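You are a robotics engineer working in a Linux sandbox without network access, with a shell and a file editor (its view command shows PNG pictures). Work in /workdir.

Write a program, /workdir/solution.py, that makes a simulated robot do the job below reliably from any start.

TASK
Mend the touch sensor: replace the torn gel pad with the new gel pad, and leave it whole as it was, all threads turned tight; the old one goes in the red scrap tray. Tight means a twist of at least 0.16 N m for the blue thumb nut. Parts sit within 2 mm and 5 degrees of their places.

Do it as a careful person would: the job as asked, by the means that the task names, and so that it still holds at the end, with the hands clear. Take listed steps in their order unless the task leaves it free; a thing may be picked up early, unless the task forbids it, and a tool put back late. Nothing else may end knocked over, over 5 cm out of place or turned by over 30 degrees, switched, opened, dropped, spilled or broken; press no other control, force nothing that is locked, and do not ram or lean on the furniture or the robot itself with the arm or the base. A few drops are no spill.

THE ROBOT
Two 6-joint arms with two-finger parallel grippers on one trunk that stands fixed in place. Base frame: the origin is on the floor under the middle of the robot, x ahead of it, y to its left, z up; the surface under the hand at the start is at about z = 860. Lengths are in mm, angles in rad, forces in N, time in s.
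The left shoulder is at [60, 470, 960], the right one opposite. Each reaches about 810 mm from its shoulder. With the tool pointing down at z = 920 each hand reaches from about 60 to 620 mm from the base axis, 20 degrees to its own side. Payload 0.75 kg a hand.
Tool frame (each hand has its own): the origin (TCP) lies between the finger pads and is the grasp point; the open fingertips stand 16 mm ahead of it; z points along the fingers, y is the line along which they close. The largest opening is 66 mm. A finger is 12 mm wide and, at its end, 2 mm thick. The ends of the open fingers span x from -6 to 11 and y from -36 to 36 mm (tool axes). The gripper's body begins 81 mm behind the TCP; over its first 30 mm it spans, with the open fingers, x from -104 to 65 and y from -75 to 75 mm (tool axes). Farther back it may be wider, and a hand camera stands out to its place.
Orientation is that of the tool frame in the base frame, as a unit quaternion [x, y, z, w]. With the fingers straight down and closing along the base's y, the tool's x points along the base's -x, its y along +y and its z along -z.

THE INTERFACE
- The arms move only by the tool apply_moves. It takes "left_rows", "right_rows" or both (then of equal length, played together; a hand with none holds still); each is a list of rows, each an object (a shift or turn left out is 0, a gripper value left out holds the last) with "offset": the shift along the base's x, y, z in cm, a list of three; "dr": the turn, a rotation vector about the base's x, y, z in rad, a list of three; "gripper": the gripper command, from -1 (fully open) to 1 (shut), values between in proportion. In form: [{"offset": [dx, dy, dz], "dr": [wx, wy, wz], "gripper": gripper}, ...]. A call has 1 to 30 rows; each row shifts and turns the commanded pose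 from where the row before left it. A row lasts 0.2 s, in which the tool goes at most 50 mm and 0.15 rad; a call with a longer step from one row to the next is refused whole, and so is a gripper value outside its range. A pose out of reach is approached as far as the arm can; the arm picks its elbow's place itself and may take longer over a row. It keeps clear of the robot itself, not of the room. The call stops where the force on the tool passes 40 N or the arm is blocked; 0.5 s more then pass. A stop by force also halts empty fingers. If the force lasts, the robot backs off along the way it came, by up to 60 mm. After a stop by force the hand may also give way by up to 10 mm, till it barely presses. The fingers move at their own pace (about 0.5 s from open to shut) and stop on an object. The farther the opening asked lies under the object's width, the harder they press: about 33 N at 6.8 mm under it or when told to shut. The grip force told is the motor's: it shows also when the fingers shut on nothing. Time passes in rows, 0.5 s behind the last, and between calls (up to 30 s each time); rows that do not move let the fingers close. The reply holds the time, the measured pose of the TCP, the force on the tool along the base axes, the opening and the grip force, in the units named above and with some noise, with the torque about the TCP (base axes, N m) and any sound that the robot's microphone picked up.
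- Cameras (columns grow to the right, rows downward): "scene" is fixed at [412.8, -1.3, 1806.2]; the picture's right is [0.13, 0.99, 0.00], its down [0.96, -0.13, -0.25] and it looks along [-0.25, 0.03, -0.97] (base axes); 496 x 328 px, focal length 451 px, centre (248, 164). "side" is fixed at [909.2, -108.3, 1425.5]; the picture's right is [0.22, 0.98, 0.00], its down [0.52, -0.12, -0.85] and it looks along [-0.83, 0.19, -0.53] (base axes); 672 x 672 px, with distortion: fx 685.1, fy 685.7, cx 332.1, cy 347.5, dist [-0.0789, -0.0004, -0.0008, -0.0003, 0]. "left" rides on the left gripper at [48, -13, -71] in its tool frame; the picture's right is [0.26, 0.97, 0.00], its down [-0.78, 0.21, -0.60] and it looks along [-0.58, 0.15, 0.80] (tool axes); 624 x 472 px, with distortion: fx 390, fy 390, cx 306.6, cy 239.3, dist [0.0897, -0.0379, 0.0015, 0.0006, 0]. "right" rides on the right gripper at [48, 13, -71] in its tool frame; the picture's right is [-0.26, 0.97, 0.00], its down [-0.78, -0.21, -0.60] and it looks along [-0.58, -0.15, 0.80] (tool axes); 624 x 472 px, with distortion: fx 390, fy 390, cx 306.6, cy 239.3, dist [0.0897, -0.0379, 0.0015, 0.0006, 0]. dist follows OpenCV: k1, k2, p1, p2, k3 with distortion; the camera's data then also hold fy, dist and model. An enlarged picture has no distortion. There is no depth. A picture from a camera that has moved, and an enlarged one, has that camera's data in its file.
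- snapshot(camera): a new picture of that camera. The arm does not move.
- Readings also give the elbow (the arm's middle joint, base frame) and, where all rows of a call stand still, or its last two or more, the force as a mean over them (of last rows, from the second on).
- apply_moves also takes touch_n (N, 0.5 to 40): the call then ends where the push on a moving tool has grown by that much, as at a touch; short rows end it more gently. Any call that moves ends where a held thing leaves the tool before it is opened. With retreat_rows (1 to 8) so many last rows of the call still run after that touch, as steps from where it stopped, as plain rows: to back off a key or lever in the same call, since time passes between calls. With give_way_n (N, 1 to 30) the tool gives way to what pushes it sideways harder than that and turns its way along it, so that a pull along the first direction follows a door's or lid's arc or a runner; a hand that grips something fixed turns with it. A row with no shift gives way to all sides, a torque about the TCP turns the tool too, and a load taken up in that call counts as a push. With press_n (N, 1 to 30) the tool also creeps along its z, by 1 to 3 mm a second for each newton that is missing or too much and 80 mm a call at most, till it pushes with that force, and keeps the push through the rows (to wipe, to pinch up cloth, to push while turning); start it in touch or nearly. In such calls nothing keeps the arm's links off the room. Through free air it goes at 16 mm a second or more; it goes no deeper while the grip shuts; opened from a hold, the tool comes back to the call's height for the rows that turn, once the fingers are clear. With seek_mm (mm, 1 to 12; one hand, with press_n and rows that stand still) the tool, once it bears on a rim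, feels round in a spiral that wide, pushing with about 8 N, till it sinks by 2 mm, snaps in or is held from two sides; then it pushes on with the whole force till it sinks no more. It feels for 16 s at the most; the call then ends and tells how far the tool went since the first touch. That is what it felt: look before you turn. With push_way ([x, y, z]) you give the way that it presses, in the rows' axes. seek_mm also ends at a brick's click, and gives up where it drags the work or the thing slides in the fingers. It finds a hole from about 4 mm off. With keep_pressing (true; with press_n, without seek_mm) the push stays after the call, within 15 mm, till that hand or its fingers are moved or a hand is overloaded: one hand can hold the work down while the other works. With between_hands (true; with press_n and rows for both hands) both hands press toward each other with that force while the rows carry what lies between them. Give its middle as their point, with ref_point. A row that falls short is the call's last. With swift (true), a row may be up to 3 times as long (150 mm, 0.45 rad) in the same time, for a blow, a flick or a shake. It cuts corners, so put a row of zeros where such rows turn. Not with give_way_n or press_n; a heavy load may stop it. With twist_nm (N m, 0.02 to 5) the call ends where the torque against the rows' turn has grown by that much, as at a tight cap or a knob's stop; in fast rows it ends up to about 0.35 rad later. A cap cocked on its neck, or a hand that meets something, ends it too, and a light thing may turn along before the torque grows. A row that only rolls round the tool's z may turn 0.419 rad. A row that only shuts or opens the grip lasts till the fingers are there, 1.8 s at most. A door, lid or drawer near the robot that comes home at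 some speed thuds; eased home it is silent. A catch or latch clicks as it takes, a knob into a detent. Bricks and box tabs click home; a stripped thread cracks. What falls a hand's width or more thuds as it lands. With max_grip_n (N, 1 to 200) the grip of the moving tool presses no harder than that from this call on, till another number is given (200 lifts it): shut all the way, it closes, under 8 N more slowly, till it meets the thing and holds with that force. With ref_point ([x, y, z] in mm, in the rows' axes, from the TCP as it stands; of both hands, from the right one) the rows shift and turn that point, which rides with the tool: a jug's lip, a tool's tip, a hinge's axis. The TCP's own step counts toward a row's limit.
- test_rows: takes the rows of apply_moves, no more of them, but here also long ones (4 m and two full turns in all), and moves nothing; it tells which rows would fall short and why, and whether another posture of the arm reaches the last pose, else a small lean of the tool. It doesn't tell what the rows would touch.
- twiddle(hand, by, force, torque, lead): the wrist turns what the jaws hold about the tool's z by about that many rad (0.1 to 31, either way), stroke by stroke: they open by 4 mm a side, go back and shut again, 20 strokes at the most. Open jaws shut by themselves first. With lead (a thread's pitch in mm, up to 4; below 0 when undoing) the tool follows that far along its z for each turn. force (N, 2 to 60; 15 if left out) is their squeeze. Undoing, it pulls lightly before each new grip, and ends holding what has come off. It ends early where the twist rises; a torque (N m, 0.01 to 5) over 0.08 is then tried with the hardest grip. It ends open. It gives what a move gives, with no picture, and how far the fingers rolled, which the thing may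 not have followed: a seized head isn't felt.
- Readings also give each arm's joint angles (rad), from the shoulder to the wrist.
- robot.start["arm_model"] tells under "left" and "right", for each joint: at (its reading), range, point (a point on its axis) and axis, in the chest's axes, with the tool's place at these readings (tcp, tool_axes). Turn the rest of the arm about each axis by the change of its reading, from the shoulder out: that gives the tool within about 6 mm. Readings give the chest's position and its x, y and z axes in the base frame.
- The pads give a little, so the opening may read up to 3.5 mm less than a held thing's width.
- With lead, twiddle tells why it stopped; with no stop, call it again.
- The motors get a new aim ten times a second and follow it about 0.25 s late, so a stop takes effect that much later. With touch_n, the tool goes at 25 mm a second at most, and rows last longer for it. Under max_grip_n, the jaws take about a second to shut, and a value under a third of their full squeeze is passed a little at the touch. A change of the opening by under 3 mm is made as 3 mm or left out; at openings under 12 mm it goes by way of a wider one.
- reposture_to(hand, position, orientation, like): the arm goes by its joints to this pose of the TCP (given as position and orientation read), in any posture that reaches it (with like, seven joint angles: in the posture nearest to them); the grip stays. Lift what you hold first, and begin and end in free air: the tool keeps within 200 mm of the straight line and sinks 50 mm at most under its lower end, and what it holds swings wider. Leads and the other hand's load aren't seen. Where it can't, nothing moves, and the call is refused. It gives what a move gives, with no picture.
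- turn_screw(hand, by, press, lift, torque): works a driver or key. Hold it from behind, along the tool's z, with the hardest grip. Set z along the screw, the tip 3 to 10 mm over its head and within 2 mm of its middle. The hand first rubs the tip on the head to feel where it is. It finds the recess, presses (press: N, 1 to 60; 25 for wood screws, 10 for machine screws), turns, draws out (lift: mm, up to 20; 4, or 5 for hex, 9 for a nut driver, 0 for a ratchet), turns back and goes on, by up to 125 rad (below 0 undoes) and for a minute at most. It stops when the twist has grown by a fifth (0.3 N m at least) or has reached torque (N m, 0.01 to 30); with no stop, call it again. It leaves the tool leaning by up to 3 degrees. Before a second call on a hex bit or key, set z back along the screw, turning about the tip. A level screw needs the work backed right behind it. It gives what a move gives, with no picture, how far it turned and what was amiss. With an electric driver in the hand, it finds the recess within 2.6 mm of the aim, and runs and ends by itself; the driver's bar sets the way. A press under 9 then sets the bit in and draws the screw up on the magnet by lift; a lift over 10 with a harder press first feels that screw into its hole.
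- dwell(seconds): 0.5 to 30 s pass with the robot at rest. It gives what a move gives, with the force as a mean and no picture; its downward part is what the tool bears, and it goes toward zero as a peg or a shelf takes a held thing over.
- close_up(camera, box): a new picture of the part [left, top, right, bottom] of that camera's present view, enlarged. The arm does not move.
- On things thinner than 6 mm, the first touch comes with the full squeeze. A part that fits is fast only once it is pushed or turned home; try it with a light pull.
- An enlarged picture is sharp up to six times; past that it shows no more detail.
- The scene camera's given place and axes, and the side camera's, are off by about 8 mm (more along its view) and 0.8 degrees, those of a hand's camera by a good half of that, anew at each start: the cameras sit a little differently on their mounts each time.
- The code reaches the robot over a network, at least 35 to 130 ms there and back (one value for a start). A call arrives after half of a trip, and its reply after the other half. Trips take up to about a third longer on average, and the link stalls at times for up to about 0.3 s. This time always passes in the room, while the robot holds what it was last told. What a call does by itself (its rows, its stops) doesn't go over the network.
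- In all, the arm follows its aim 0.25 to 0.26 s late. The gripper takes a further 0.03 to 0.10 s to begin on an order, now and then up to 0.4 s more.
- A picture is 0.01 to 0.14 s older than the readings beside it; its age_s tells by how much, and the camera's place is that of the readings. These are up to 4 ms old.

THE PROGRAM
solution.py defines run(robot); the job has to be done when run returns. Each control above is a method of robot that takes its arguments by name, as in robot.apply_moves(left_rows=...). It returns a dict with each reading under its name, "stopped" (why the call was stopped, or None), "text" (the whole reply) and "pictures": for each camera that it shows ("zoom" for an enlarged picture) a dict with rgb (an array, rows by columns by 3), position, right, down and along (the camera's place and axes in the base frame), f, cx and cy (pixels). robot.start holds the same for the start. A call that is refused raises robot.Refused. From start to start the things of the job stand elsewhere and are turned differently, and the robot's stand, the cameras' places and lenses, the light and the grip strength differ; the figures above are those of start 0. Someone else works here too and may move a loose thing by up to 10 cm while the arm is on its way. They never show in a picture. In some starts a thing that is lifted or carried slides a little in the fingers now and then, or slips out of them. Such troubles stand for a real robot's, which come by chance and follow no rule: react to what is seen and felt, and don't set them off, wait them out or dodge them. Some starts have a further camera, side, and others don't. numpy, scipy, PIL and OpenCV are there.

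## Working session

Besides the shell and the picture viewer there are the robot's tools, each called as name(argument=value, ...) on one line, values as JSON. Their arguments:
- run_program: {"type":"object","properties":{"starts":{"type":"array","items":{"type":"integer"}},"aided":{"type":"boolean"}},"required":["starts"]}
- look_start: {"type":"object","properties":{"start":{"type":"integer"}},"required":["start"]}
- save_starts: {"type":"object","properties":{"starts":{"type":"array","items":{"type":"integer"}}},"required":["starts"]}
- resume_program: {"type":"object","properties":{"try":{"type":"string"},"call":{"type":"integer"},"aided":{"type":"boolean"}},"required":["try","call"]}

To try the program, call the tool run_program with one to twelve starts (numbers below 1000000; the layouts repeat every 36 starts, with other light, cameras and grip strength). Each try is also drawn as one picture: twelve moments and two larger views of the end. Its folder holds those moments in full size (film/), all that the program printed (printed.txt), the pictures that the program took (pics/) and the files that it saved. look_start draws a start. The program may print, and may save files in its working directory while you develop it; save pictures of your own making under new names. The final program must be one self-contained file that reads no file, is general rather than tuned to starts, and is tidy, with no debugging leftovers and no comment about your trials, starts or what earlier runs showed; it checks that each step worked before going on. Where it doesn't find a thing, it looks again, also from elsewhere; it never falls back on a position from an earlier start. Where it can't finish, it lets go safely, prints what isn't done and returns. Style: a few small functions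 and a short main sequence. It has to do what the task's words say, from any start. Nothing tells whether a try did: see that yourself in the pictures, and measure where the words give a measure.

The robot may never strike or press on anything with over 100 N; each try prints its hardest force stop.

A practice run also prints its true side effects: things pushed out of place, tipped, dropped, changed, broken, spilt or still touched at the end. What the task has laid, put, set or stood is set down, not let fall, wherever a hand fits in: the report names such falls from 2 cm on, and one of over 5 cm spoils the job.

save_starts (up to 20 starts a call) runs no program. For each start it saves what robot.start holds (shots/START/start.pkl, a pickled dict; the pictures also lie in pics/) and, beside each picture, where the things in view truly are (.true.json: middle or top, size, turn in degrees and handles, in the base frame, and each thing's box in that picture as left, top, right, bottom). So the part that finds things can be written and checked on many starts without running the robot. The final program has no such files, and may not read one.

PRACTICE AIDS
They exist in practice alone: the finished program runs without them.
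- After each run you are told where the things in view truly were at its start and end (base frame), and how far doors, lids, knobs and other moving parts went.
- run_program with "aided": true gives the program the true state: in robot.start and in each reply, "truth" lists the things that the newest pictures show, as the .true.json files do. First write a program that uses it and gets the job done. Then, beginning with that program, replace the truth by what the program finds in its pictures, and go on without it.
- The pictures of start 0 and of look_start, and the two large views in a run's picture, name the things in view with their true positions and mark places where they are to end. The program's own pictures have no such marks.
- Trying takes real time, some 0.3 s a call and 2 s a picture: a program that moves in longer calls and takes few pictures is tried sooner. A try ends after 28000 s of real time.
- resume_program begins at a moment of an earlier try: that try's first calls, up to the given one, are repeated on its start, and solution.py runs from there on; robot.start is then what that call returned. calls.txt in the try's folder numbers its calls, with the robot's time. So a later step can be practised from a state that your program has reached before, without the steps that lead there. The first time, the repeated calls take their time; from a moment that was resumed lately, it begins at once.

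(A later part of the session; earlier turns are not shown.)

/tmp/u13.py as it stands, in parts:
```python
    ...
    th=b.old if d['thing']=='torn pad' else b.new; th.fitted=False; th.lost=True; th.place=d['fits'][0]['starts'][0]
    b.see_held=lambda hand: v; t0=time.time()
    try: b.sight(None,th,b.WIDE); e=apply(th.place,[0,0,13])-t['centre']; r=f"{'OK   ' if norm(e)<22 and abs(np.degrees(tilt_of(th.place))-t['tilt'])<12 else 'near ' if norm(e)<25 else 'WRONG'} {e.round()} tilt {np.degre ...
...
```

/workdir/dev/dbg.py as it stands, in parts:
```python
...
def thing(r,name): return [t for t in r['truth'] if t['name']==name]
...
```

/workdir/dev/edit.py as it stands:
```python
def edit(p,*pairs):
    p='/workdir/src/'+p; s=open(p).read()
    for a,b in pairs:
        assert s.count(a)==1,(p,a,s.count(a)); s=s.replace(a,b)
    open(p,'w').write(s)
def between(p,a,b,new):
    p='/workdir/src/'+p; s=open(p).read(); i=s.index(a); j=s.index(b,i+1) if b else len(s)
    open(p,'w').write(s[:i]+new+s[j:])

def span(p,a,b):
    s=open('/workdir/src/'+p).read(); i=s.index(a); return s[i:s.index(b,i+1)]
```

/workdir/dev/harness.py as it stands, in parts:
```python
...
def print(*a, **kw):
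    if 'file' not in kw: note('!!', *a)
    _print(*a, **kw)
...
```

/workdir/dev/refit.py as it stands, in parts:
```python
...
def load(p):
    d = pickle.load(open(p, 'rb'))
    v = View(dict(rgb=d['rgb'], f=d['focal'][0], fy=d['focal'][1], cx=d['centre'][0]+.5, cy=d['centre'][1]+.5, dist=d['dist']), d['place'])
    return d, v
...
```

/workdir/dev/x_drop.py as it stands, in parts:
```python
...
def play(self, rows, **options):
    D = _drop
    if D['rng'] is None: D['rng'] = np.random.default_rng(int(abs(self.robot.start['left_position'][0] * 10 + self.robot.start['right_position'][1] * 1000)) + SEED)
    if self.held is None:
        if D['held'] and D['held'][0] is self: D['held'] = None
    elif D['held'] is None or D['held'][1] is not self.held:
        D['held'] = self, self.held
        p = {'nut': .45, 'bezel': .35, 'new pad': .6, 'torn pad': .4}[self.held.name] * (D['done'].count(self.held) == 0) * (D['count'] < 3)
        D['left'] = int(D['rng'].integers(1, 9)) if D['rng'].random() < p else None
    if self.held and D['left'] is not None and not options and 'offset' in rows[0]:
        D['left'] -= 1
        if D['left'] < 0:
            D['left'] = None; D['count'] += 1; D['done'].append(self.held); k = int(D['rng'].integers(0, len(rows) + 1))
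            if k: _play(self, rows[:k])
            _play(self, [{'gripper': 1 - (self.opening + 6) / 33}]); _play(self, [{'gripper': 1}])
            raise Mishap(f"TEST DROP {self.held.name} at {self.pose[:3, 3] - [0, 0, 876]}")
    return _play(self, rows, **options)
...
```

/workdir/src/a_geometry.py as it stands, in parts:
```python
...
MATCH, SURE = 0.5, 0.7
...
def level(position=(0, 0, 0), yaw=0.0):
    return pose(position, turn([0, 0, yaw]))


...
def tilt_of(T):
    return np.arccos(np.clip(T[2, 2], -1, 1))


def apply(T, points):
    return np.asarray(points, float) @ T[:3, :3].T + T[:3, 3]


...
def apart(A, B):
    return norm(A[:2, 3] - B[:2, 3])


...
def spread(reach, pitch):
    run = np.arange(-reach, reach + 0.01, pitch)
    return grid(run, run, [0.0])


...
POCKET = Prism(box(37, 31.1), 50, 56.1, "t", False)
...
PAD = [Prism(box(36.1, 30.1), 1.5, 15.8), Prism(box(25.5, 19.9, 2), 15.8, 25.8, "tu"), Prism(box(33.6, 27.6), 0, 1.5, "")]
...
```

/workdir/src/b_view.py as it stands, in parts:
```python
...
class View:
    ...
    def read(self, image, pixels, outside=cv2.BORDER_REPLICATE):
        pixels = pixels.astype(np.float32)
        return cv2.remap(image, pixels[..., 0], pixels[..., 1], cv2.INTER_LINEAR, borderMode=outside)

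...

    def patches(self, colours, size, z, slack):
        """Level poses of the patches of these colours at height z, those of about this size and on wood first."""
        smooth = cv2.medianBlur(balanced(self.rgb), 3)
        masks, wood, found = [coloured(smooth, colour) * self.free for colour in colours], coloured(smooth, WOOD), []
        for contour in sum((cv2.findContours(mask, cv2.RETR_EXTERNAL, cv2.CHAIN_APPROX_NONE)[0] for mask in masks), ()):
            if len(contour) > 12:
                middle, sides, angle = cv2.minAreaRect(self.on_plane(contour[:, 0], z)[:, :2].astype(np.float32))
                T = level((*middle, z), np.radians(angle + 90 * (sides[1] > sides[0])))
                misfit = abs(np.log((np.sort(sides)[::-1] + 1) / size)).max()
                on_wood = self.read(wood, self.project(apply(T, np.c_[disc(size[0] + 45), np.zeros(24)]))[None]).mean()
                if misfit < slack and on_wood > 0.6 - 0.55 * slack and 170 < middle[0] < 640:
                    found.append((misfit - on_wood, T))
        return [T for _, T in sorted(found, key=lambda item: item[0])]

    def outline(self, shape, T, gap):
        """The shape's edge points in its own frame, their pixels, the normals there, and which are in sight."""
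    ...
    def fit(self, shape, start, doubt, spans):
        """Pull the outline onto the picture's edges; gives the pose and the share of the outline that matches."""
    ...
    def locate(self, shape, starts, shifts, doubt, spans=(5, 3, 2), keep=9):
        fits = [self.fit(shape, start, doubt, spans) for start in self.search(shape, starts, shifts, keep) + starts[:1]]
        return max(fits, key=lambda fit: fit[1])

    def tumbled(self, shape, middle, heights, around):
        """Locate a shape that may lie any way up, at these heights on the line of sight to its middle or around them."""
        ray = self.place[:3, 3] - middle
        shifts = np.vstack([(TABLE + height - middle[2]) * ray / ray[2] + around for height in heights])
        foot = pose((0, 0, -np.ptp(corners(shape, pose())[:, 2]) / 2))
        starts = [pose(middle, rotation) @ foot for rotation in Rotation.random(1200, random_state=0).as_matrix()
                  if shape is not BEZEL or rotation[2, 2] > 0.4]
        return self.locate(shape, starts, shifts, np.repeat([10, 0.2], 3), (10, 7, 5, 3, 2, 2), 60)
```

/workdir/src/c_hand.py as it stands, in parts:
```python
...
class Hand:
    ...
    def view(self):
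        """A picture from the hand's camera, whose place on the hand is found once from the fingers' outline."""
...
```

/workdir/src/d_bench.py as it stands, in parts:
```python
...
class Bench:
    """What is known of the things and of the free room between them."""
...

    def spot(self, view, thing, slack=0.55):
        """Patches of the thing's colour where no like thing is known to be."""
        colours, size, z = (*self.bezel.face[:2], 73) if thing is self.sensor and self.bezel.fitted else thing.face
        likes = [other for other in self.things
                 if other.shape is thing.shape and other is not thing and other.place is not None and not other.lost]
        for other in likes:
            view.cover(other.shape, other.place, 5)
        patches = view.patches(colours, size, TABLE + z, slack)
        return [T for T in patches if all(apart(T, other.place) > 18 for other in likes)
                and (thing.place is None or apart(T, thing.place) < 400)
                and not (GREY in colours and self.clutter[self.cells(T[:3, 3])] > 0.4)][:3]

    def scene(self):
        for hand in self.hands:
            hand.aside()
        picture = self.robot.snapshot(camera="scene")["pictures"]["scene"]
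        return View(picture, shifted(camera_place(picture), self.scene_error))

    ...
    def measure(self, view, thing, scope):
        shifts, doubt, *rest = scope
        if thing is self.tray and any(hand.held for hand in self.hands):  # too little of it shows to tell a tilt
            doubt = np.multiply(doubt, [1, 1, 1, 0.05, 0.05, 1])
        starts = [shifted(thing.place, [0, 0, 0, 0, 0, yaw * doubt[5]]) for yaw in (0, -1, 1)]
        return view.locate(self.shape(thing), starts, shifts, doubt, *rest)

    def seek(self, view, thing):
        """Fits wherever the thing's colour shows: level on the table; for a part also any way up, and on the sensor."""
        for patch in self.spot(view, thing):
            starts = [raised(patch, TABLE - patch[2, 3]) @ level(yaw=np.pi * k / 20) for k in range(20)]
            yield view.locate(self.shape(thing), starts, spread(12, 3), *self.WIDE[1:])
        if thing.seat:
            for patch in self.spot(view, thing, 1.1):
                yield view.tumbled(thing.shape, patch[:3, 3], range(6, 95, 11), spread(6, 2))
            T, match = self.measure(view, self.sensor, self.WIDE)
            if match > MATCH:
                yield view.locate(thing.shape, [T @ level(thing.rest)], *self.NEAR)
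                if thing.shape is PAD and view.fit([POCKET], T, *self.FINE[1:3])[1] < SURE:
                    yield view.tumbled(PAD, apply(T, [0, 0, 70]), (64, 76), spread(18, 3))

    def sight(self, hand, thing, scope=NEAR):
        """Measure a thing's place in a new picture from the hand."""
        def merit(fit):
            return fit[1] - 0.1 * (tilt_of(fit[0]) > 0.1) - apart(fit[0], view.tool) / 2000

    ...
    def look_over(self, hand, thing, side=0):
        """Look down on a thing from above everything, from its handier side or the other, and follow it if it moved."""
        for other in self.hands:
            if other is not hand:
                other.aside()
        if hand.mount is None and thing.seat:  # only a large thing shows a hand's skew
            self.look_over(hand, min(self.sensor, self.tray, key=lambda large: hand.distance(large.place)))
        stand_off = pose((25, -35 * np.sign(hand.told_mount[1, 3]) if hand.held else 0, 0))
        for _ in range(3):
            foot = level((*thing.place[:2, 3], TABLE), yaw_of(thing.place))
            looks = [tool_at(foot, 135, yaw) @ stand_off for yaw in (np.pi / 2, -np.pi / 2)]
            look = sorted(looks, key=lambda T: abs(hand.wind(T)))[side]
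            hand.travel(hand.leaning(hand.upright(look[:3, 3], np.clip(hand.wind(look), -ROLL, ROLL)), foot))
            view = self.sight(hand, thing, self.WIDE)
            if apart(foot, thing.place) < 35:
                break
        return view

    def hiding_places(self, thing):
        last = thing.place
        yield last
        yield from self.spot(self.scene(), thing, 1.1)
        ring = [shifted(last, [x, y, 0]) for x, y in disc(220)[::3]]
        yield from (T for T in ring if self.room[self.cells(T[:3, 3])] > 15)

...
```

View /workdir/t.png

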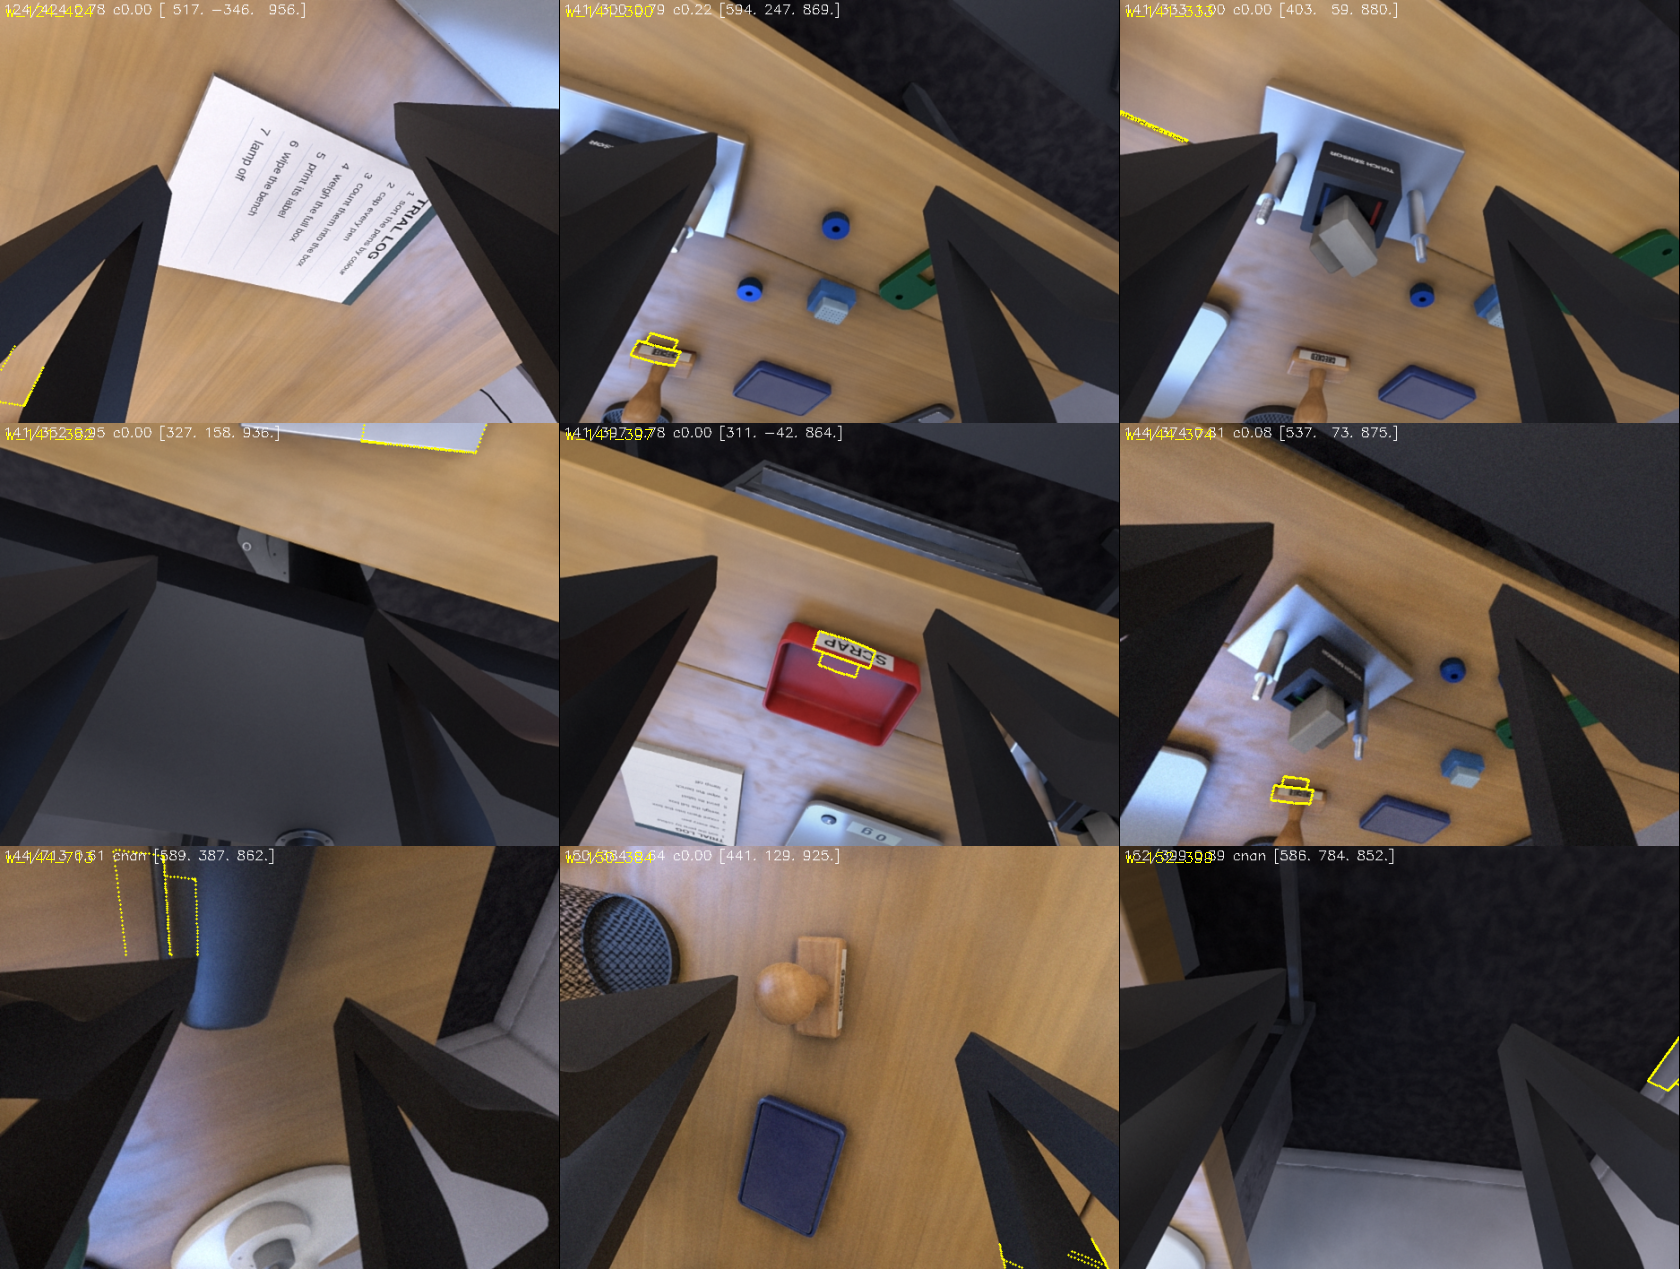

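```bash
cd /workdir && cat > /tmp/e2.py <<'E'
exec(open('/workdir/dev/edit.py').read())
edit('b_view.py',
('''        return self.locate(shape, starts, shifts, np.repeat([10, 0.2], 3), (10, 7, 5, 3, 2, 2), 60)''',
'''        T, match = self.locate(shape, starts, shifts, np.repeat([10, 0.2], 3), (10, 7, 5, 3, 2, 2), 60)
        return T, match * min(self.outline(shape, T, 3)[3].mean() / 0.7, 1)'''),
('def patches(self, colours, size, z, slack):','def patches(self, colours, size, z, strict):'),
('if misfit < slack and on_wood > 0.6 - 0.55 * slack and 170','if (misfit < 0.55 and on_wood > 0.3 if strict else misfit < 0.8) and 170'))
edit('d_bench.py',
('def spot(self, view, thing, slack=0.55):','def spot(self, view, thing, strict=True):'),
('TABLE + z, slack)','TABLE + z, strict)'),
('for patch in self.spot(view, thing, 1.1):','for patch in self.spot(view, thing, strict=False):'),
('self.spot(self.scene(), thing, 1.1)','self.spot(self.scene(), thing, strict=False)'),
('''            view = self.sight(hand, thing, self.WIDE)
            if apart(foot, thing.place) < 35:
                break
        return view
''','''            self.sight(hand, thing, self.WIDE)
            if apart(foot, thing.place) < 35:
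                return
            thing.lost = bool(thing.seat)  # a part seen from afar may be something else
'''))
E
python3 /tmp/e2.py && grep -n "= bench.look_over\|= self.look_over\|return self.look_over" src/*.py; export OMP_NUM_THREADS=1 OPENBLAS_NUM_THREADS=1; python3 /tmp/u12.py 0 > /tmp/a.txt & python3 /tmp/u12.py 1 > /tmp/b.txt; wait; sort /tmp/a.txt /tmp/b.txt | grep -v "OK  \|out none"; cat /tmp/a.txt /tmp/b.txt | awk '{print $2,$3}' | sort | uniq -c
```

```text
src/d_bench.py:234:                    return self.look_over(self.hand_for(thing, self.hand), thing, side)
141/300_torn_pad in  WRONG [221.  74. -74.] tilt 148/79 20s
141/333_torn_pad in  WRONG [209.  77. -66.] tilt 148/79 20s
141/352_torn_pad out WRONG [-92.  35.  28.] tilt 63/79 6s
141/397_torn_pad out WRONG [ -11. -143.  -66.] tilt 114/79 12s
141/408_torn_pad in  none 7s
141/444_torn_pad in  none 6s
144/300_torn_pad in  near  [-6. -7.  4.] tilt 111/90 20s
144/329_torn_pad in  none 19s
144/374_torn_pad in  WRONG [205.  10. -64.] tilt 150/90 26s
144/464_torn_pad in  WRONG [207.  10. -65.] tilt 152/90 21s
144/713_torn_pad out WRONG [267. 337. -65.] tilt 85/90 8s
150/439_new_pad in  none 14s
152/399_new_pad out WRONG [101. 869. -12.] tilt 46/0 7s
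152/404_new_pad in  none 7s
     27 in OK
      4 in WRONG
      1 in near
      5 in none
      4 out WRONG
     20 out none
```

```bash
cd /workdir && python3 - <<'E'
s=open('/tmp/u13.py').read()
s=s.replace("    b.see_held=lambda hand: v;","""    _seek=b.seek
    def seek(view,thing):
        for T,m in _seek(view,thing): print('   cand',round(m,2),(apply(T,[0,0,13])-t['centre']).round(),round(np.degrees(tilt_of(T))),'apart',int(apart(T,view.tool))); yield T,m
        T,m=b.measure(view,b.sensor,b.WIDE); print('   sensor',round(m,2),round(view.fit([POCKET],T,*b.FINE[1:3])[1],2))
    b.seek=seek; b.see_held=lambda hand: v;""")
open('/tmp/u14.py','w').write(s)
E
export OMP_NUM_THREADS=1 OPENBLAS_NUM_THREADS=1; python3 /tmp/u14.py 0 141/333 141/397 141/352 >/tmp/a.txt & python3 /tmp/u14.py 0 144/374 144/713 141/290 144/294 152/385; wait; cat /tmp/a.txt
```

```text
   cand 0.35 [-3. 13. -8.] 0 apart 15
   cand 0.64 [ -2. -18. -10.] 67 apart 40
   sensor 0.72 0.5
141/290_torn_pad in  none 6s
   cand 0.54 [ -81. -264.  -29.] 45 apart 281
   cand 0.42 [-9. -7. -6.] 0 apart 20
   cand 0.83 [-1. -3.  3.] 106 apart 27
   sensor 0.79 0.46
144/294_torn_pad in  near  [-1. -3.  3.] tilt 106/90 13s
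   cand 0.28 [-24.  75. -52.] 1 apart 156
   cand 0.47 [-27.  93. -59.] 65 apart 162
   cand 0.58 [130.  15.   3.] 76 apart 276
   cand 0.79 [205.  10. -64.] 150 apart 358
   cand 0.43 [ 4. -5. -9.] 1 apart 151
   cand 0.67 [  3. -10.  -1.] 90 apart 141
   sensor 0.83 0.58
144/374_torn_pad in  WRONG [205.  10. -64.] tilt 150/90 26s
   cand 0.3 [274. 349. -63.] 4 apart 4
   cand 0.74 [267. 337. -65.] 85 apart 32
   sensor 0.0 0.0
144/713_torn_pad out WRONG [267. 337. -65.] tilt 85/90 8s
   cand 0.87 [ 1. -2. -0.] 0 apart 5
   cand 0.87 [ 1. -2. -0.] 0 apart 5
   cand 0.8 [ 1. -3.  0.] 2 apart 5
   cand 0.79 [ 1. -3.  1.] 2 apart 5
   cand 0.8 [ 58. 367.  -5.] 18 apart 375
   cand 0.22 [-108.   -6.   51.] 0 apart 106
   cand 0.59 [-95.  -1.  67.] 86 apart 99
   sensor 0.65 0.0
152/385_new_pad in  OK    [ 1. -2. -0.] tilt 0/0 29s
   cand 0.28 [ 64. 108. -65.] 0 apart 185
   cand 0.41 [  44. -115.  -56.] 1 apart 154
   cand 0.47 [ 75. 121. -63.] 57 apart 196
   cand 0.75 [209.  77. -66.] 148 apart 304
   cand 0.46 [  44. -117.  -62.] 145 apart 148
   cand 0.45 [-15.  -6.  -4.] 0 apart 59
   sensor 0.85 0.74
141/333_torn_pad in  WRONG [209.  77. -66.] tilt 148/79 20s
   cand 0.0 [-18.   5. -10.] 0 apart 70
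   cand 0.68 [-26. -12.   3.] 97 apart 61
   sensor 0.79 0.0
141/352_torn_pad out WRONG [-92.  35.  28.] tilt 63/79 6s
   cand 0.74 [ -11. -143.  -66.] 114 apart 182
   cand 0.48 [-5. -5. -5.] 2 apart 277
   cand 0.76 [-5.  2. -9.] 138 apart 290
   sensor 0.54 0.63
141/397_torn_pad out WRONG [ -11. -143.  -66.] tilt 114/79 13s
```

```bash
cd /workdir && cat > /tmp/u15.py <<'E'
exec(open('/workdir/dev/refit.py').read())
o=[]
for p in sorted(glob.glob('runs/0[23][378]_start*/[0-9]*_sensor.pkl')):
    d,v=load(p)
    if any(d['fitted'][2:]) or not d['fits']: continue
    f=d['fits'][-1]; v.place=f['place']; v.free=f['free']
    s=v.outline([POCKET],f['T'],1.2)[3]
    if s.mean()>.5: o.append((round(v.fit([POCKET],f['T'],*Bench.FINE[1:3])[1],2),round(s.mean(),1)))
print(sorted((float(a),float(b)) for a,b in o))
E
python3 /tmp/u15.py
```

```text
Traceback (most recent call last):
  File "/tmp/u15.py", line 6, in <module>
    f=d['fits'][-1]; v.place=f['place']; v.free=f['free']
                             ~^^^^^^^^^
KeyError: 'place'
```

```bash
cd /workdir && sed -i "s/or not d\['fits'\]: continue/or not d['fits'] or 'place' not in d['fits'][-1]: continue/" /tmp/u15.py && python3 /tmp/u15.py
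```

```text
[(0.82, 0.5), (0.82, 0.5), (0.83, 0.5), (0.86, 1.0), (0.88, 0.5), (0.91, 0.5), (0.96, 0.7), (0.98, 0.5), (0.98, 0.5), (0.98, 0.6), (0.98, 0.8), (1.0, 0.5), (1.0, 0.6), (1.0, 0.6), (1.0, 0.6), (1.0, 0.7), (1.0, 0.7), (1.0, 0.7), (1.0, 0.7), (1.0, 0.8), (1.0, 0.8), (1.0, 0.8), (1.0, 0.9), (1.0, 1.0), (1.0, 1.0)]
```

```bash
cd /workdir && cat > /tmp/e3.py <<'E'
exec(open('/workdir/dev/edit.py').read())
edit('d_bench.py',
('''            if match > MATCH:
                yield view.locate(thing.shape, [T @ level(thing.rest)], *self.NEAR)
                if thing.shape is PAD and view.fit([POCKET], T, *self.FINE[1:3])[1] < SURE:
                    yield view.tumbled(PAD, apply(T, [0, 0, 70]), (64, 76), spread(18, 3))
''','''            if match > MATCH and apart(T, view.tool) < 90:
                yield view.locate(thing.shape, [T @ level(thing.rest)], *self.NEAR)
                if thing.shape is PAD and view.fit([POCKET], T, *self.FINE[1:3])[1] < 0.8:
                    T, match = view.tumbled(PAD, apply(T, [0, 0, 70]), (64, 76), spread(18, 3))
                    yield T, match + 0.1  # something does hide the pocket's rim
'''),
('apart(fit[0], view.tool) / 2000','apart(fit[0], view.tool) / 1200'))
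E
python3 /tmp/e3.py && sed -i "s/{'nut': .45, 'bezel': .35, 'new pad': .6, 'torn pad': .4}/{'nut': .15, 'bezel': .2, 'new pad': .8, 'torn pad': .7}/" dev/x_drop.py && ./build.sh None None dev/x_drop.py
```

```text
1328 solution.py
```

run_program(starts=[124,141,144,146,150,152,140,158], aided=true)

```text
start 124: the program ran to its end; ended at 1513 s after 1173 calls; force stops 1, the hardest at 43 N; side effects: none; picture: runs/034_start124/film.png
truly, at the start (base frame, mm): sensor body middle [429.0, 95.0, 900.0], turned -28.0 degrees; gel pad middle [484.0, 238.0, 873.0], turned -79.0 degrees; bezel middle [429.0, 95.0, 930.0], turned -28.0 degrees; blue thumb nut middle [391.0, 116.0, 940.0], turned -28.0 degrees; blue thumb nut middle [467.0, 75.0, 940.0], turned -28.0 degrees; torn gel pad middle [429.0, 95.0, 923.0], turned -28.0 degrees; red scrap tray top [411.0, -77.0, 864.0], turned -77.0 degrees; scrap tray middle [411.0, -77.0, 873.0], turned -77.0 degrees; ink pad middle [590.0, 290.0, 866.0], turned -94.0 degrees; kitchen scale tare button middle [557.0, -92.0, 879.0], slid to -0.0 (shut 0.0, open 2.0); stapler arm middle [601.0, 480.0, 901.0], turned to -0.0 degrees (shut 0.0, open 9.0); rubber stamp middle [590.0, 150.0, 899.0], turned -82.0 degrees; stapler middle [600.0, 480.0, 876.0], turned -15.0 degrees; kitchen scale middle [645.0, -40.0, 869.0], turned -92.0 degrees; mug middle [750.0, 330.0, 907.0], turned 110.0 degrees
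truly, at the end (base frame, mm): sensor body middle [428.0, 121.0, 900.0], turned -34.0 degrees; gel pad middle [428.0, 121.0, 923.0], turned -34.0 degrees; bezel middle [428.0, 121.0, 930.0], turned -35.0 degrees; blue thumb nut middle [393.0, 145.0, 940.0], turned -8.0 degrees; blue thumb nut middle [464.0, 97.0, 940.0], turned -46.0 degrees; torn gel pad middle [407.0, -66.0, 881.0], turned 120.0 degrees; red scrap tray top [411.0, -78.0, 864.0], turned -77.0 degrees; spray trigger middle [543.0, -612.0, 1060.0], turned to -0.0 degrees (shut 0.0, open 17.0); spray head middle [543.0, -636.0, 988.0], turned -90.0 degrees; spray bottle middle [543.0, -650.0, 959.0], turned -90.0 degrees; stapler arm middle [601.0, 480.0, 901.0], turned to -0.0 degrees (shut 0.0, open 9.0); stapler middle [600.0, 480.0, 876.0], turned -15.0 degrees
truly, parts that move: kitchen scale tare button slides from 0 (shut) to 2 (open) mm: -0 at the start, -0 to -0 on the way, -0 at the end; stapler arm turns from 0 (shut) to 9 (open) degrees: -0 at the start, -0 to -0 on the way, -0 at the end; label printer switch turns from -10 (shut) to 10 (open) degrees: -10 at the start, -10 to -10 on the way, -10 at the end; spray trigger turns from 0 (shut) to 17 (open) degrees: -0 at the start, -0 to -0 on the way, -0 at the end
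Trouble: TEST DROP bezel at [406.6 206.7 127.7]
Trouble: the left hand stopped in row 1 (left hand): the force on the tool passed its limit at 43 N (the readings are from after the stop); the commanded pose is now the measured one
Trouble: the torn pad is not where it was
Trouble: TEST DROP torn pad at [355.6 -20.2 109. ]
Trouble: TEST DROP new pad at [480.8 222.6 141.1]
Trouble: the nut has not caught the thread
Trouble: the nut has slid in the fingers
Trouble: the nut has not caught the thread
Trouble: the nut has not caught the thread
Trouble: the nut has not caught the thread
Trouble: the nut has not caught the thread
Trouble: the nut has not caught the thread
Trouble: the nut has not caught the thread
The sensor is mended.

start 141: the program ran to its end; ended at 1451 s after 651 calls; force stops 0; side effects: ts torn on the floor; ts torn was dropped, not set down; picture: runs/034_start141/film.png
truly, at the start (base frame, mm): sensor body middle [363.0, 176.0, 900.0], turned -84.0 degrees; gel pad middle [418.0, 357.0, 873.0], turned 94.0 degrees; bezel middle [363.0, 176.0, 930.0], turned -84.0 degrees; blue thumb nut middle [358.0, 219.0, 940.0], turned -84.0 degrees; blue thumb nut middle [368.0, 133.0, 940.0], turned -84.0 degrees; torn gel pad middle [363.0, 176.0, 923.0], turned -84.0 degrees; red scrap tray top [355.0, -39.0, 864.0], turned -92.0 degrees; spray head middle [543.0, -536.0, 988.0], turned -90.0 degrees; spray trigger middle [543.0, -512.0, 1060.0], turned to -0.0 degrees (shut 0.0, open 17.0); spray bottle middle [543.0, -550.0, 959.0], turned -90.0 degrees; rubber stamp middle [590.0, 250.0, 899.0], turned -82.0 degrees; ink pad middle [590.0, 390.0, 866.0], turned -94.0 degrees; stapler arm middle [601.0, 580.0, 901.0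], turned to -0.0 degrees (shut 0.0, open 9.0)
truly, at the end (base frame, mm): sensor body middle [360.0, 175.0, 900.0], turned -78.0 degrees; gel pad middle [418.0, 357.0, 873.0], turned 94.0 degrees; bezel middle [357.0, 419.0, 864.0], turned -11.0 degrees; blue thumb nut middle [444.0, 272.0, 866.0], turned -95.0 degrees; blue thumb nut middle [341.0, 345.0, 866.0], turned -99.0 degrees; torn gel pad middle [695.0, 260.0, 15.0], turned 75.0 degrees; red scrap tray top [355.0, -39.0, 864.0], turned -92.0 degrees; spray trigger middle [543.0, -512.0, 1060.0], turned to -0.0 degrees (shut 0.0, open 17.0); spray head middle [543.0, -536.0, 988.0], turned -90.0 degrees; spray bottle middle [543.0, -550.0, 959.0], turned -90.0 degrees; stapler arm middle [601.0, 580.0, 901.0], turned to -0.0 degrees (shut 0.0, open 9.0); ink pad middle [590.0, 390.0, 866.0], turned -94.0 degrees
truly, parts that move: spray trigger turns from 0 (shut) to 17 (open) degrees: -0 at the start, -0 to -0 on the way, -0 at the end; stapler arm turns from 0 (shut) to 9 (open) degrees: -0 at the start, -0 to -0 on the way, -0 at the end; kitchen scale tare button slides from 0 (shut) to 2 (open) mm: -0 at the start, -0 to -0 on the way, -0 at the end; top drawer cabinet drawer slides from 0 (shut) to 395 (open) mm: 0 at the start, 0 to 0 on the way, 0 at the end
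Trouble: TEST DROP torn pad at [359.  177.4 138.3]
Trouble: the torn pad is not where it was
Trouble: the torn pad is not to be found
Trouble: the torn pad is not to be found
Trouble: the torn pad is not to be found
Trouble: the torn pad is not to be found
Trouble: the torn pad is not to be found
Trouble: the torn pad is not to be found
Trouble: the torn pad is not to be found
Trouble: the torn pad is not to be found
Not done: put the torn pad in the tray

start 144: the program ran to its end; ended at 1199 s after 907 calls; force stops 0; side effects: none; picture: runs/034_start144/film.png
truly, at the start (base frame, mm): sensor body middle [323.0, 59.0, 900.0], turned -112.0 degrees; gel pad middle [405.0, 241.0, 873.0], turned -85.0 degrees; bezel middle [323.0, 59.0, 930.0], turned -112.0 degrees; blue thumb nut middle [338.0, 99.0, 940.0], turned -112.0 degrees; blue thumb nut middle [307.0, 19.0, 940.0], turned -112.0 degrees; torn gel pad middle [323.0, 59.0, 923.0], turned -112.0 degrees; red scrap tray top [298.0, -195.0, 864.0], turned -63.0 degrees; scrap tray middle [298.0, -195.0, 873.0], turned -63.0 degrees; kitchen scale tare button middle [507.0, -142.0, 879.0], slid to -0.0 (shut 0.0, open 2.0); rubber stamp middle [540.0, 100.0, 899.0], turned -82.0 degrees; ink pad middle [540.0, 240.0, 866.0], turned -94.0 degrees; kitchen scale middle [595.0, -90.0, 869.0], turned -92.0 degrees; stapler arm middle [551.0, 430.0, 901.0], turned to -0.0 degrees (shut 0.0, open 9.0); stapler middle [550.0, 430.0, 876.0], turned -15.0 degrees; pen pot middle [695.0, 110.0, 909.0], turned -90.0 degrees
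truly, at the end (base frame, mm): sensor body middle [320.0, 57.0, 900.0], turned -105.0 degrees; gel pad middle [320.0, 56.0, 923.0], turned 75.0 degrees; bezel middle [320.0, 56.0, 930.0], turned -105.0 degrees; blue thumb nut middle [331.0, 98.0, 940.0], turned 102.0 degrees; blue thumb nut middle [309.0, 15.0, 940.0], turned 141.0 degrees; torn gel pad middle [297.0, -192.0, 877.0], turned -121.0 degrees; red scrap tray top [298.0, -195.0, 864.0], turned -63.0 degrees; spray trigger middle [493.0, -662.0, 1060.0], turned to -0.0 degrees (shut 0.0, open 17.0); spray head middle [493.0, -686.0, 988.0], turned -90.0 degrees; spray bottle middle [493.0, -700.0, 959.0], turned -90.0 degrees; scrap tray middle [298.0, -195.0, 873.0], turned -63.0 degrees; stapler middle [550.0, 430.0, 876.0], turned -15.0 degrees; ink pad middle [540.0, 240.0, 866.0], turned -94.0 degrees
truly, parts that move: kitchen scale tare button slides from 0 (shut) to 2 (open) mm: -0 at the start, -0 to -0 on the way, -0 at the end; stapler arm turns from 0 (shut) to 9 (open) degrees: -0 at the start, -0 to -0 on the way, -0 at the end; spray trigger turns from 0 (shut) to 17 (open) degrees: -0 at the start, -0 to -0 on the way, -0 at the end
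Trouble: the left hand stopped in row 6 (left hand): the held thing left the tool; the commanded pose is now the measured one
Trouble: TEST DROP torn pad at [ 274.7 -103.6  135.6]
Trouble: TEST DROP new pad at [324.5  56.7 131.6]
Trouble: TEST DROP nut at [337.9 199.1  30.2]
Trouble: the left hand stopped in row 5 (left hand): the held thing left the tool; the commanded pose is now the measured one
The sensor is mended.

start 146: the program ran to its end; ended at 963 s after 618 calls; force stops 0; side effects: none; picture: runs/034_start146/film.png
truly, at the start (base frame, mm): sensor body middle [439.0, 77.0, 900.0], turned -123.0 degrees; gel pad middle [367.0, 224.0, 873.0], turned 34.0 degrees; bezel middle [439.0, 77.0, 930.0], turned -123.0 degrees; blue thumb nut middle [462.0, 113.0, 940.0], turned -123.0 degrees; blue thumb nut middle [415.0, 41.0, 940.0], turned -123.0 degrees; torn gel pad middle [439.0, 77.0, 923.0], turned -123.0 degrees; red scrap tray top [342.0, -103.0, 864.0], turned -96.0 degrees; scrap tray middle [342.0, -103.0, 873.0], turned -96.0 degrees; rubber stamp middle [590.0, 200.0, 899.0], turned -82.0 degrees; kitchen scale tare button middle [557.0, -42.0, 879.0], slid to -0.0 (shut 0.0, open 2.0); ink pad middle [590.0, 340.0, 866.0], turned -94.0 degrees; kitchen scale middle [645.0, 10.0, 869.0], turned -92.0 degrees; stapler arm middle [601.0, 530.0, 901.0], turned to -0.0 degrees (shut 0.0, open 9.0); pen pot middle [745.0, 210.0, 909.0], turned -90.0 degrees
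truly, at the end (base frame, mm): sensor body middle [413.0, 106.0, 900.0], turned -124.0 degrees; gel pad middle [428.0, 464.0, 875.0], turned 93.0 degrees; bezel middle [354.0, 313.0, 864.0], turned -23.0 degrees; blue thumb nut middle [429.0, 271.0, 866.0], turned -138.0 degrees; blue thumb nut middle [322.0, 151.0, 866.0], turned 148.0 degrees; torn gel pad middle [343.0, -125.0, 877.0], turned -104.0 degrees; red scrap tray top [342.0, -103.0, 864.0], turned -96.0 degrees; spray trigger middle [543.0, -562.0, 1060.0], turned to -0.0 degrees (shut 0.0, open 17.0); spray head middle [543.0, -586.0, 988.0], turned -90.0 degrees; spray bottle middle [543.0, -600.0, 959.0], turned -90.0 degrees; stapler arm middle [602.0, 530.0, 901.0], turned to -0.0 degrees (shut 0.0, open 9.0); ink pad middle [590.0, 340.0, 866.0], turned -94.0 degrees; stapler middle [601.0, 530.0, 876.0], turned -15.0 degrees
truly, parts that move: kitchen scale tare button slides from 0 (shut) to 2 (open) mm: -0 at the start, -0 to -0 on the way, -0 at the end; stapler arm turns from 0 (shut) to 9 (open) degrees: -0 at the start, -0 to 1.5 on the way, -0 at the end; third drawer cabinet drawer slides from 0 (shut) to 395 (open) mm: 0 at the start, 0 to 0 on the way, 0 at the end; top drawer cabinet drawer slides from 0 (shut) to 395 (open) mm: 0 at the start, 0 to 0 on the way, 0 at the end; spray trigger turns from 0 (shut) to 17 (open) degrees: -0 at the start, -0 to -0 on the way, -0 at the end
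Trouble: TEST DROP bezel at [353.  316.3  24. ]
Trouble: TEST DROP torn pad at [335.1 -94.2  35.3]
Trouble: TEST DROP new pad at [419.4 151.4 139.9]
Trouble: the new pad is not where it was
Trouble: the fingers missed the new pad
Trouble: the new pad is not where it was
Trouble: the new pad is not where it was
Trouble: something is in the way of the new pad
Trouble: something is in the way of the new pad
Trouble: something is in the way of the new pad
Trouble: something is in the way of the new pad
Trouble: something is in the way of the new pad
Not done: fit the new pad
Trouble: something is in the way of the new pad
Trouble: something is in the way of the new pad
Trouble: something is in the way of the new pad
Trouble: something is in the way of the new pad
Trouble: something is in the way of the new pad
Trouble: something is in the way of the new pad
Trouble: something is in the way of the new pad

start 150: the program ran to its end; ended at 1888 s after 1203 calls; force stops 0; side effects: ts torn was dropped, not set down; picture: runs/034_start150/film.png
truly, at the start (base frame, mm): sensor body middle [390.0, -42.0, 900.0], turned -67.0 degrees; gel pad middle [431.0, 174.0, 873.0], turned -23.0 degrees; bezel middle [390.0, -42.0, 930.0], turned -67.0 degrees; blue thumb nut middle [373.0, -3.0, 940.0], turned -67.0 degrees; blue thumb nut middle [406.0, -82.0, 940.0], turned -67.0 degrees; torn gel pad middle [390.0, -42.0, 923.0], turned -67.0 degrees; red scrap tray top [449.0, -205.0, 864.0], turned -67.0 degrees; scrap tray middle [449.0, -205.0, 873.0], turned -67.0 degrees; rubber stamp middle [590.0, 50.0, 899.0], turned -82.0 degrees; kitchen scale tare button middle [557.0, -192.0, 879.0], slid to -0.0 (shut 0.0, open 2.0); ink pad middle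 [590.0, 190.0, 866.0], turned -94.0 degrees; kitchen scale middle [645.0, -140.0, 869.0], turned -92.0 degrees
truly, at the end (base frame, mm): sensor body middle [379.0, -59.0, 900.0], turned -70.0 degrees; gel pad middle [380.0, -59.0, 923.0], turned -70.0 degrees; bezel middle [380.0, -59.0, 930.0], turned -70.0 degrees; blue thumb nut middle [365.0, -19.0, 940.0], turned -105.0 degrees; blue thumb nut middle [394.0, -100.0, 940.0], turned -50.0 degrees; torn gel pad middle [447.0, -206.0, 877.0], turned -144.0 degrees; red scrap tray top [449.0, -205.0, 864.0], turned -67.0 degrees; scrap tray middle [449.0, -205.0, 873.0], turned -67.0 degrees; stapler arm middle [601.0, 380.0, 901.0], turned to -0.0 degrees (shut 0.0, open 9.0); spray bottle middle [543.0, -750.0, 959.0], turned -90.0 degrees
truly, parts that move: kitchen scale tare button slides from 0 (shut) to 2 (open) mm: -0 at the start, -0 to -0 on the way, -0 at the end; stapler arm turns from 0 (shut) to 9 (open) degrees: -0 at the start, -0 to -0 on the way, -0 at the end; top drawer cabinet drawer slides from 0 (shut) to 395 (open) mm: 0 at the start, 0 to 0 on the way, 0 at the end; spray trigger turns from 0 (shut) to 17 (open) degrees: -0 at the start, -0 to -0 on the way, -0 at the end; print key slides from 0 (shut) to 2 (open) mm: -0 at the start, -0 to -0 on the way, -0 at the end
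Trouble: TEST DROP torn pad at [ 446.  -205.9  131.4]
Trouble: TEST DROP new pad at [314.8  31.2 124. ]
Trouble: the new pad is not where it was
Trouble: the new pad is not where it was
Trouble: the new pad is not where it was
Trouble: the new pad is not where it was
Trouble: the new pad is not where it was
Trouble: the new pad is not where it was
Trouble: the new pad is not where it was
The sensor is mended.

start 152: the program ran to its end; ended at 1106 s after 821 calls; force stops 0; side effects: none; picture: runs/034_start152/film.png
truly, at the start (base frame, mm): sensor body middle [394.0, -60.0, 900.0], turned -60.0 degrees; gel pad middle [413.0, 140.0, 873.0], turned 1.0 degrees; bezel middle [394.0, -60.0, 930.0], turned -60.0 degrees; blue thumb nut middle [373.0, -22.0, 940.0], turned -60.0 degrees; blue thumb nut middle [416.0, -97.0, 940.0], turned -60.0 degrees; torn gel pad middle [394.0, -60.0, 923.0], turned -60.0 degrees; red scrap tray top [373.0, -229.0, 864.0], turned 13.0 degrees; scrap tray middle [373.0, -229.0, 873.0], turned 13.0 degrees; ink pad middle [590.0, 90.0, 866.0], turned -94.0 degrees; rubber stamp middle [590.0, -50.0, 899.0], turned -82.0 degrees; kitchen scale tare button middle [557.0, -292.0, 879.0], slid to -0.0 (shut 0.0, open 2.0); stapler arm middle [601.0, 280.0, 901.0], turned to -0.0 degrees (shut 0.0, open 9.0); stapler middle [600.0, 280.0, 876.0], turned -15.0 degrees
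truly, at the end (base frame, mm): sensor body middle [374.0, -80.0, 900.0], turned -61.0 degrees; gel pad middle [374.0, -79.0, 923.0], turned 119.0 degrees; bezel middle [374.0, -79.0, 930.0], turned -61.0 degrees; blue thumb nut middle [354.0, -42.0, 940.0], turned -156.0 degrees; blue thumb nut middle [395.0, -117.0, 940.0], turned 69.0 degrees; torn gel pad middle [372.0, -233.0, 877.0], turned -146.0 degrees; red scrap tray top [373.0, -229.0, 864.0], turned 13.0 degrees; scrap tray middle [373.0, -229.0, 873.0], turned 13.0 degrees; kitchen scale tare button middle [557.0, -292.0, 879.0], slid to -0.0 (shut 0.0, open 2.0)
truly, parts that move: kitchen scale tare button slides from 0 (shut) to 2 (open) mm: -0 at the start, -0 to -0 on the way, -0 at the end; stapler arm turns from 0 (shut) to 9 (open) degrees: -0 at the start, -0 to -0 on the way, -0 at the end; top drawer cabinet drawer slides from 0 (shut) to 395 (open) mm: 0 at the start, 0 to 0 on the way, 0 at the end
Trouble: TEST DROP torn pad at [ 373.4 -235.5   30.2]
Trouble: TEST DROP new pad at [308.4  16.1  24. ]
The sensor is mended.

start 140: the program ran to its end; ended at 1309 s after 1010 calls; force stops 0; side effects: none; picture: runs/034_start140/film.png
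truly, at the start (base frame, mm): sensor body middle [398.0, 180.0, 900.0], turned -104.0 degrees; gel pad middle [270.0, 226.0, 873.0], turned 81.0 degrees; bezel middle [398.0, 180.0, 930.0], turned -104.0 degrees; blue thumb nut middle [409.0, 222.0, 940.0], turned -104.0 degrees; blue thumb nut middle [387.0, 139.0, 940.0], turned -104.0 degrees; torn gel pad middle [398.0, 180.0, 923.0], turned -104.0 degrees; red scrap tray top [383.0, 24.0, 864.0], turned -120.0 degrees; spray head middle [493.0, -536.0, 988.0], turned -90.0 degrees; spray trigger middle [493.0, -512.0, 1060.0], turned to -0.0 degrees (shut 0.0, open 17.0); spray bottle middle [493.0, -550.0, 959.0], turned -90.0 degrees; rubber stamp middle [540.0, 250.0, 899.0], turned -82.0 degrees; ink pad middle [540.0, 390.0, 866.0], turned -94.0 degrees; scrap tray middle [383.0, 24.0, 873.0], turned -120.0 degrees; kitchen scale tare button middle [507.0, 8.0, 879.0], slid to -0.0 (shut 0.0, open 2.0); kitchen scale middle [595.0, 60.0, 869.0], turned -92.0 degrees
truly, at the end (base frame, mm): sensor body middle [392.0, 181.0, 900.0], turned -103.0 degrees; gel pad middle [392.0, 181.0, 923.0], turned 77.0 degrees; bezel middle [393.0, 181.0, 930.0], turned -103.0 degrees; blue thumb nut middle [401.0, 223.0, 940.0], turned -154.0 degrees; blue thumb nut middle [382.0, 139.0, 940.0], turned 118.0 degrees; torn gel pad middle [381.0, 23.0, 877.0], turned -55.0 degrees; red scrap tray top [383.0, 24.0, 864.0], turned -120.0 degrees; spray trigger middle [493.0, -512.0, 1060.0], turned to -0.0 degrees (shut 0.0, open 17.0); spray head middle [493.0, -536.0, 988.0], turned -90.0 degrees; spray bottle middle [493.0, -550.0, 959.0], turned -90.0 degrees; ink pad middle [540.0, 390.0, 866.0], turned -94.0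 degrees; stapler middle [550.0, 580.0, 876.0], turned -15.0 degrees; rubber stamp middle [540.0, 250.0, 899.0], turned -82.0 degrees
truly, parts that move: spray trigger turns from 0 (shut) to 17 (open) degrees: -0 at the start, -0 to -0 on the way, -0 at the end; kitchen scale tare button slides from 0 (shut) to 2 (open) mm: -0 at the start, -0 to -0 on the way, -0 at the end; stapler arm turns from 0 (shut) to 9 (open) degrees: -0 at the start, -0 to -0 on the way, -0 at the end
Trouble: TEST DROP nut at [384.7 138.2 120.3]
Trouble: the fingers missed the nut
Trouble: TEST DROP new pad at [266.1 228.2 134. ]
Trouble: the bezel does not go in
Trouble: the bezel does not go in
Trouble: the bezel has slid in the fingers
Trouble: TEST DROP bezel at [383.3 217.2 134.2]
The sensor is mended.

start 158: the program ran to its end; ended at 582 s after 457 calls; force stops 0; side effects: none; picture: runs/034_start158/film.png
truly, at the start (base frame, mm): sensor body middle [408.0, -62.0, 900.0], turned -109.0 degrees; gel pad middle [437.0, 70.0, 873.0], turned -79.0 degrees; bezel middle [408.0, -62.0, 930.0], turned -109.0 degrees; blue thumb nut middle [422.0, -22.0, 940.0], turned -109.0 degrees; blue thumb nut middle [393.0, -103.0, 940.0], turned -109.0 degrees; torn gel pad middle [408.0, -62.0, 923.0], turned -109.0 degrees; red scrap tray top [431.0, -269.0, 864.0], turned -105.0 degrees; scrap tray middle [431.0, -269.0, 873.0], turned -105.0 degrees; kitchen scale tare button middle [607.0, -192.0, 879.0], slid to -0.0 (shut 0.0, open 2.0); rubber stamp middle [640.0, 50.0, 899.0], turned -82.0 degrees; ink pad middle [640.0, 190.0, 866.0], turned -94.0 degrees
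truly, at the end (base frame, mm): sensor body middle [362.0, -123.0, 900.0], turned -94.0 degrees; gel pad middle [437.0, 70.0, 873.0], turned -79.0 degrees; bezel middle [460.0, -354.0, 864.0], turned -174.0 degrees; blue thumb nut middle [368.0, -379.0, 866.0], turned -162.0 degrees; blue thumb nut middle [416.0, -276.0, 870.0], turned -172.0 degrees; torn gel pad middle [385.0, -435.0, 873.0], turned -171.0 degrees; red scrap tray top [421.0, -270.0, 864.0], turned -103.0 degrees; scrap tray middle [421.0, -270.0, 873.0], turned -103.0 degrees
truly, parts that move: kitchen scale tare button slides from 0 (shut) to 2 (open) mm: -0 at the start, -0 to -0 on the way, -0 at the end; top drawer cabinet drawer slides from 0 (shut) to 395 (open) mm: 0 at the start, 0 to 0 on the way, 0 at the end
Trouble: TEST DROP nut at [ 368.2 -378.4   26. ]
Trouble: the right hand stopped in row 10 (right hand): the held thing left the tool; the commanded pose is now the measured one
Trouble: something is in the way of the torn pad
Trouble: something is in the way of the torn pad
Trouble: something is in the way of the torn pad
Trouble: something is in the way of the torn pad
Trouble: something is in the way of the torn pad
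Trouble: something is in the way of the torn pad
Trouble: something is in the way of the torn pad
Trouble: something is in the way of the torn pad
Trouble: something is in the way of the torn pad
Trouble: something is in the way of the torn pad
Not done: put the torn pad in the tray
```

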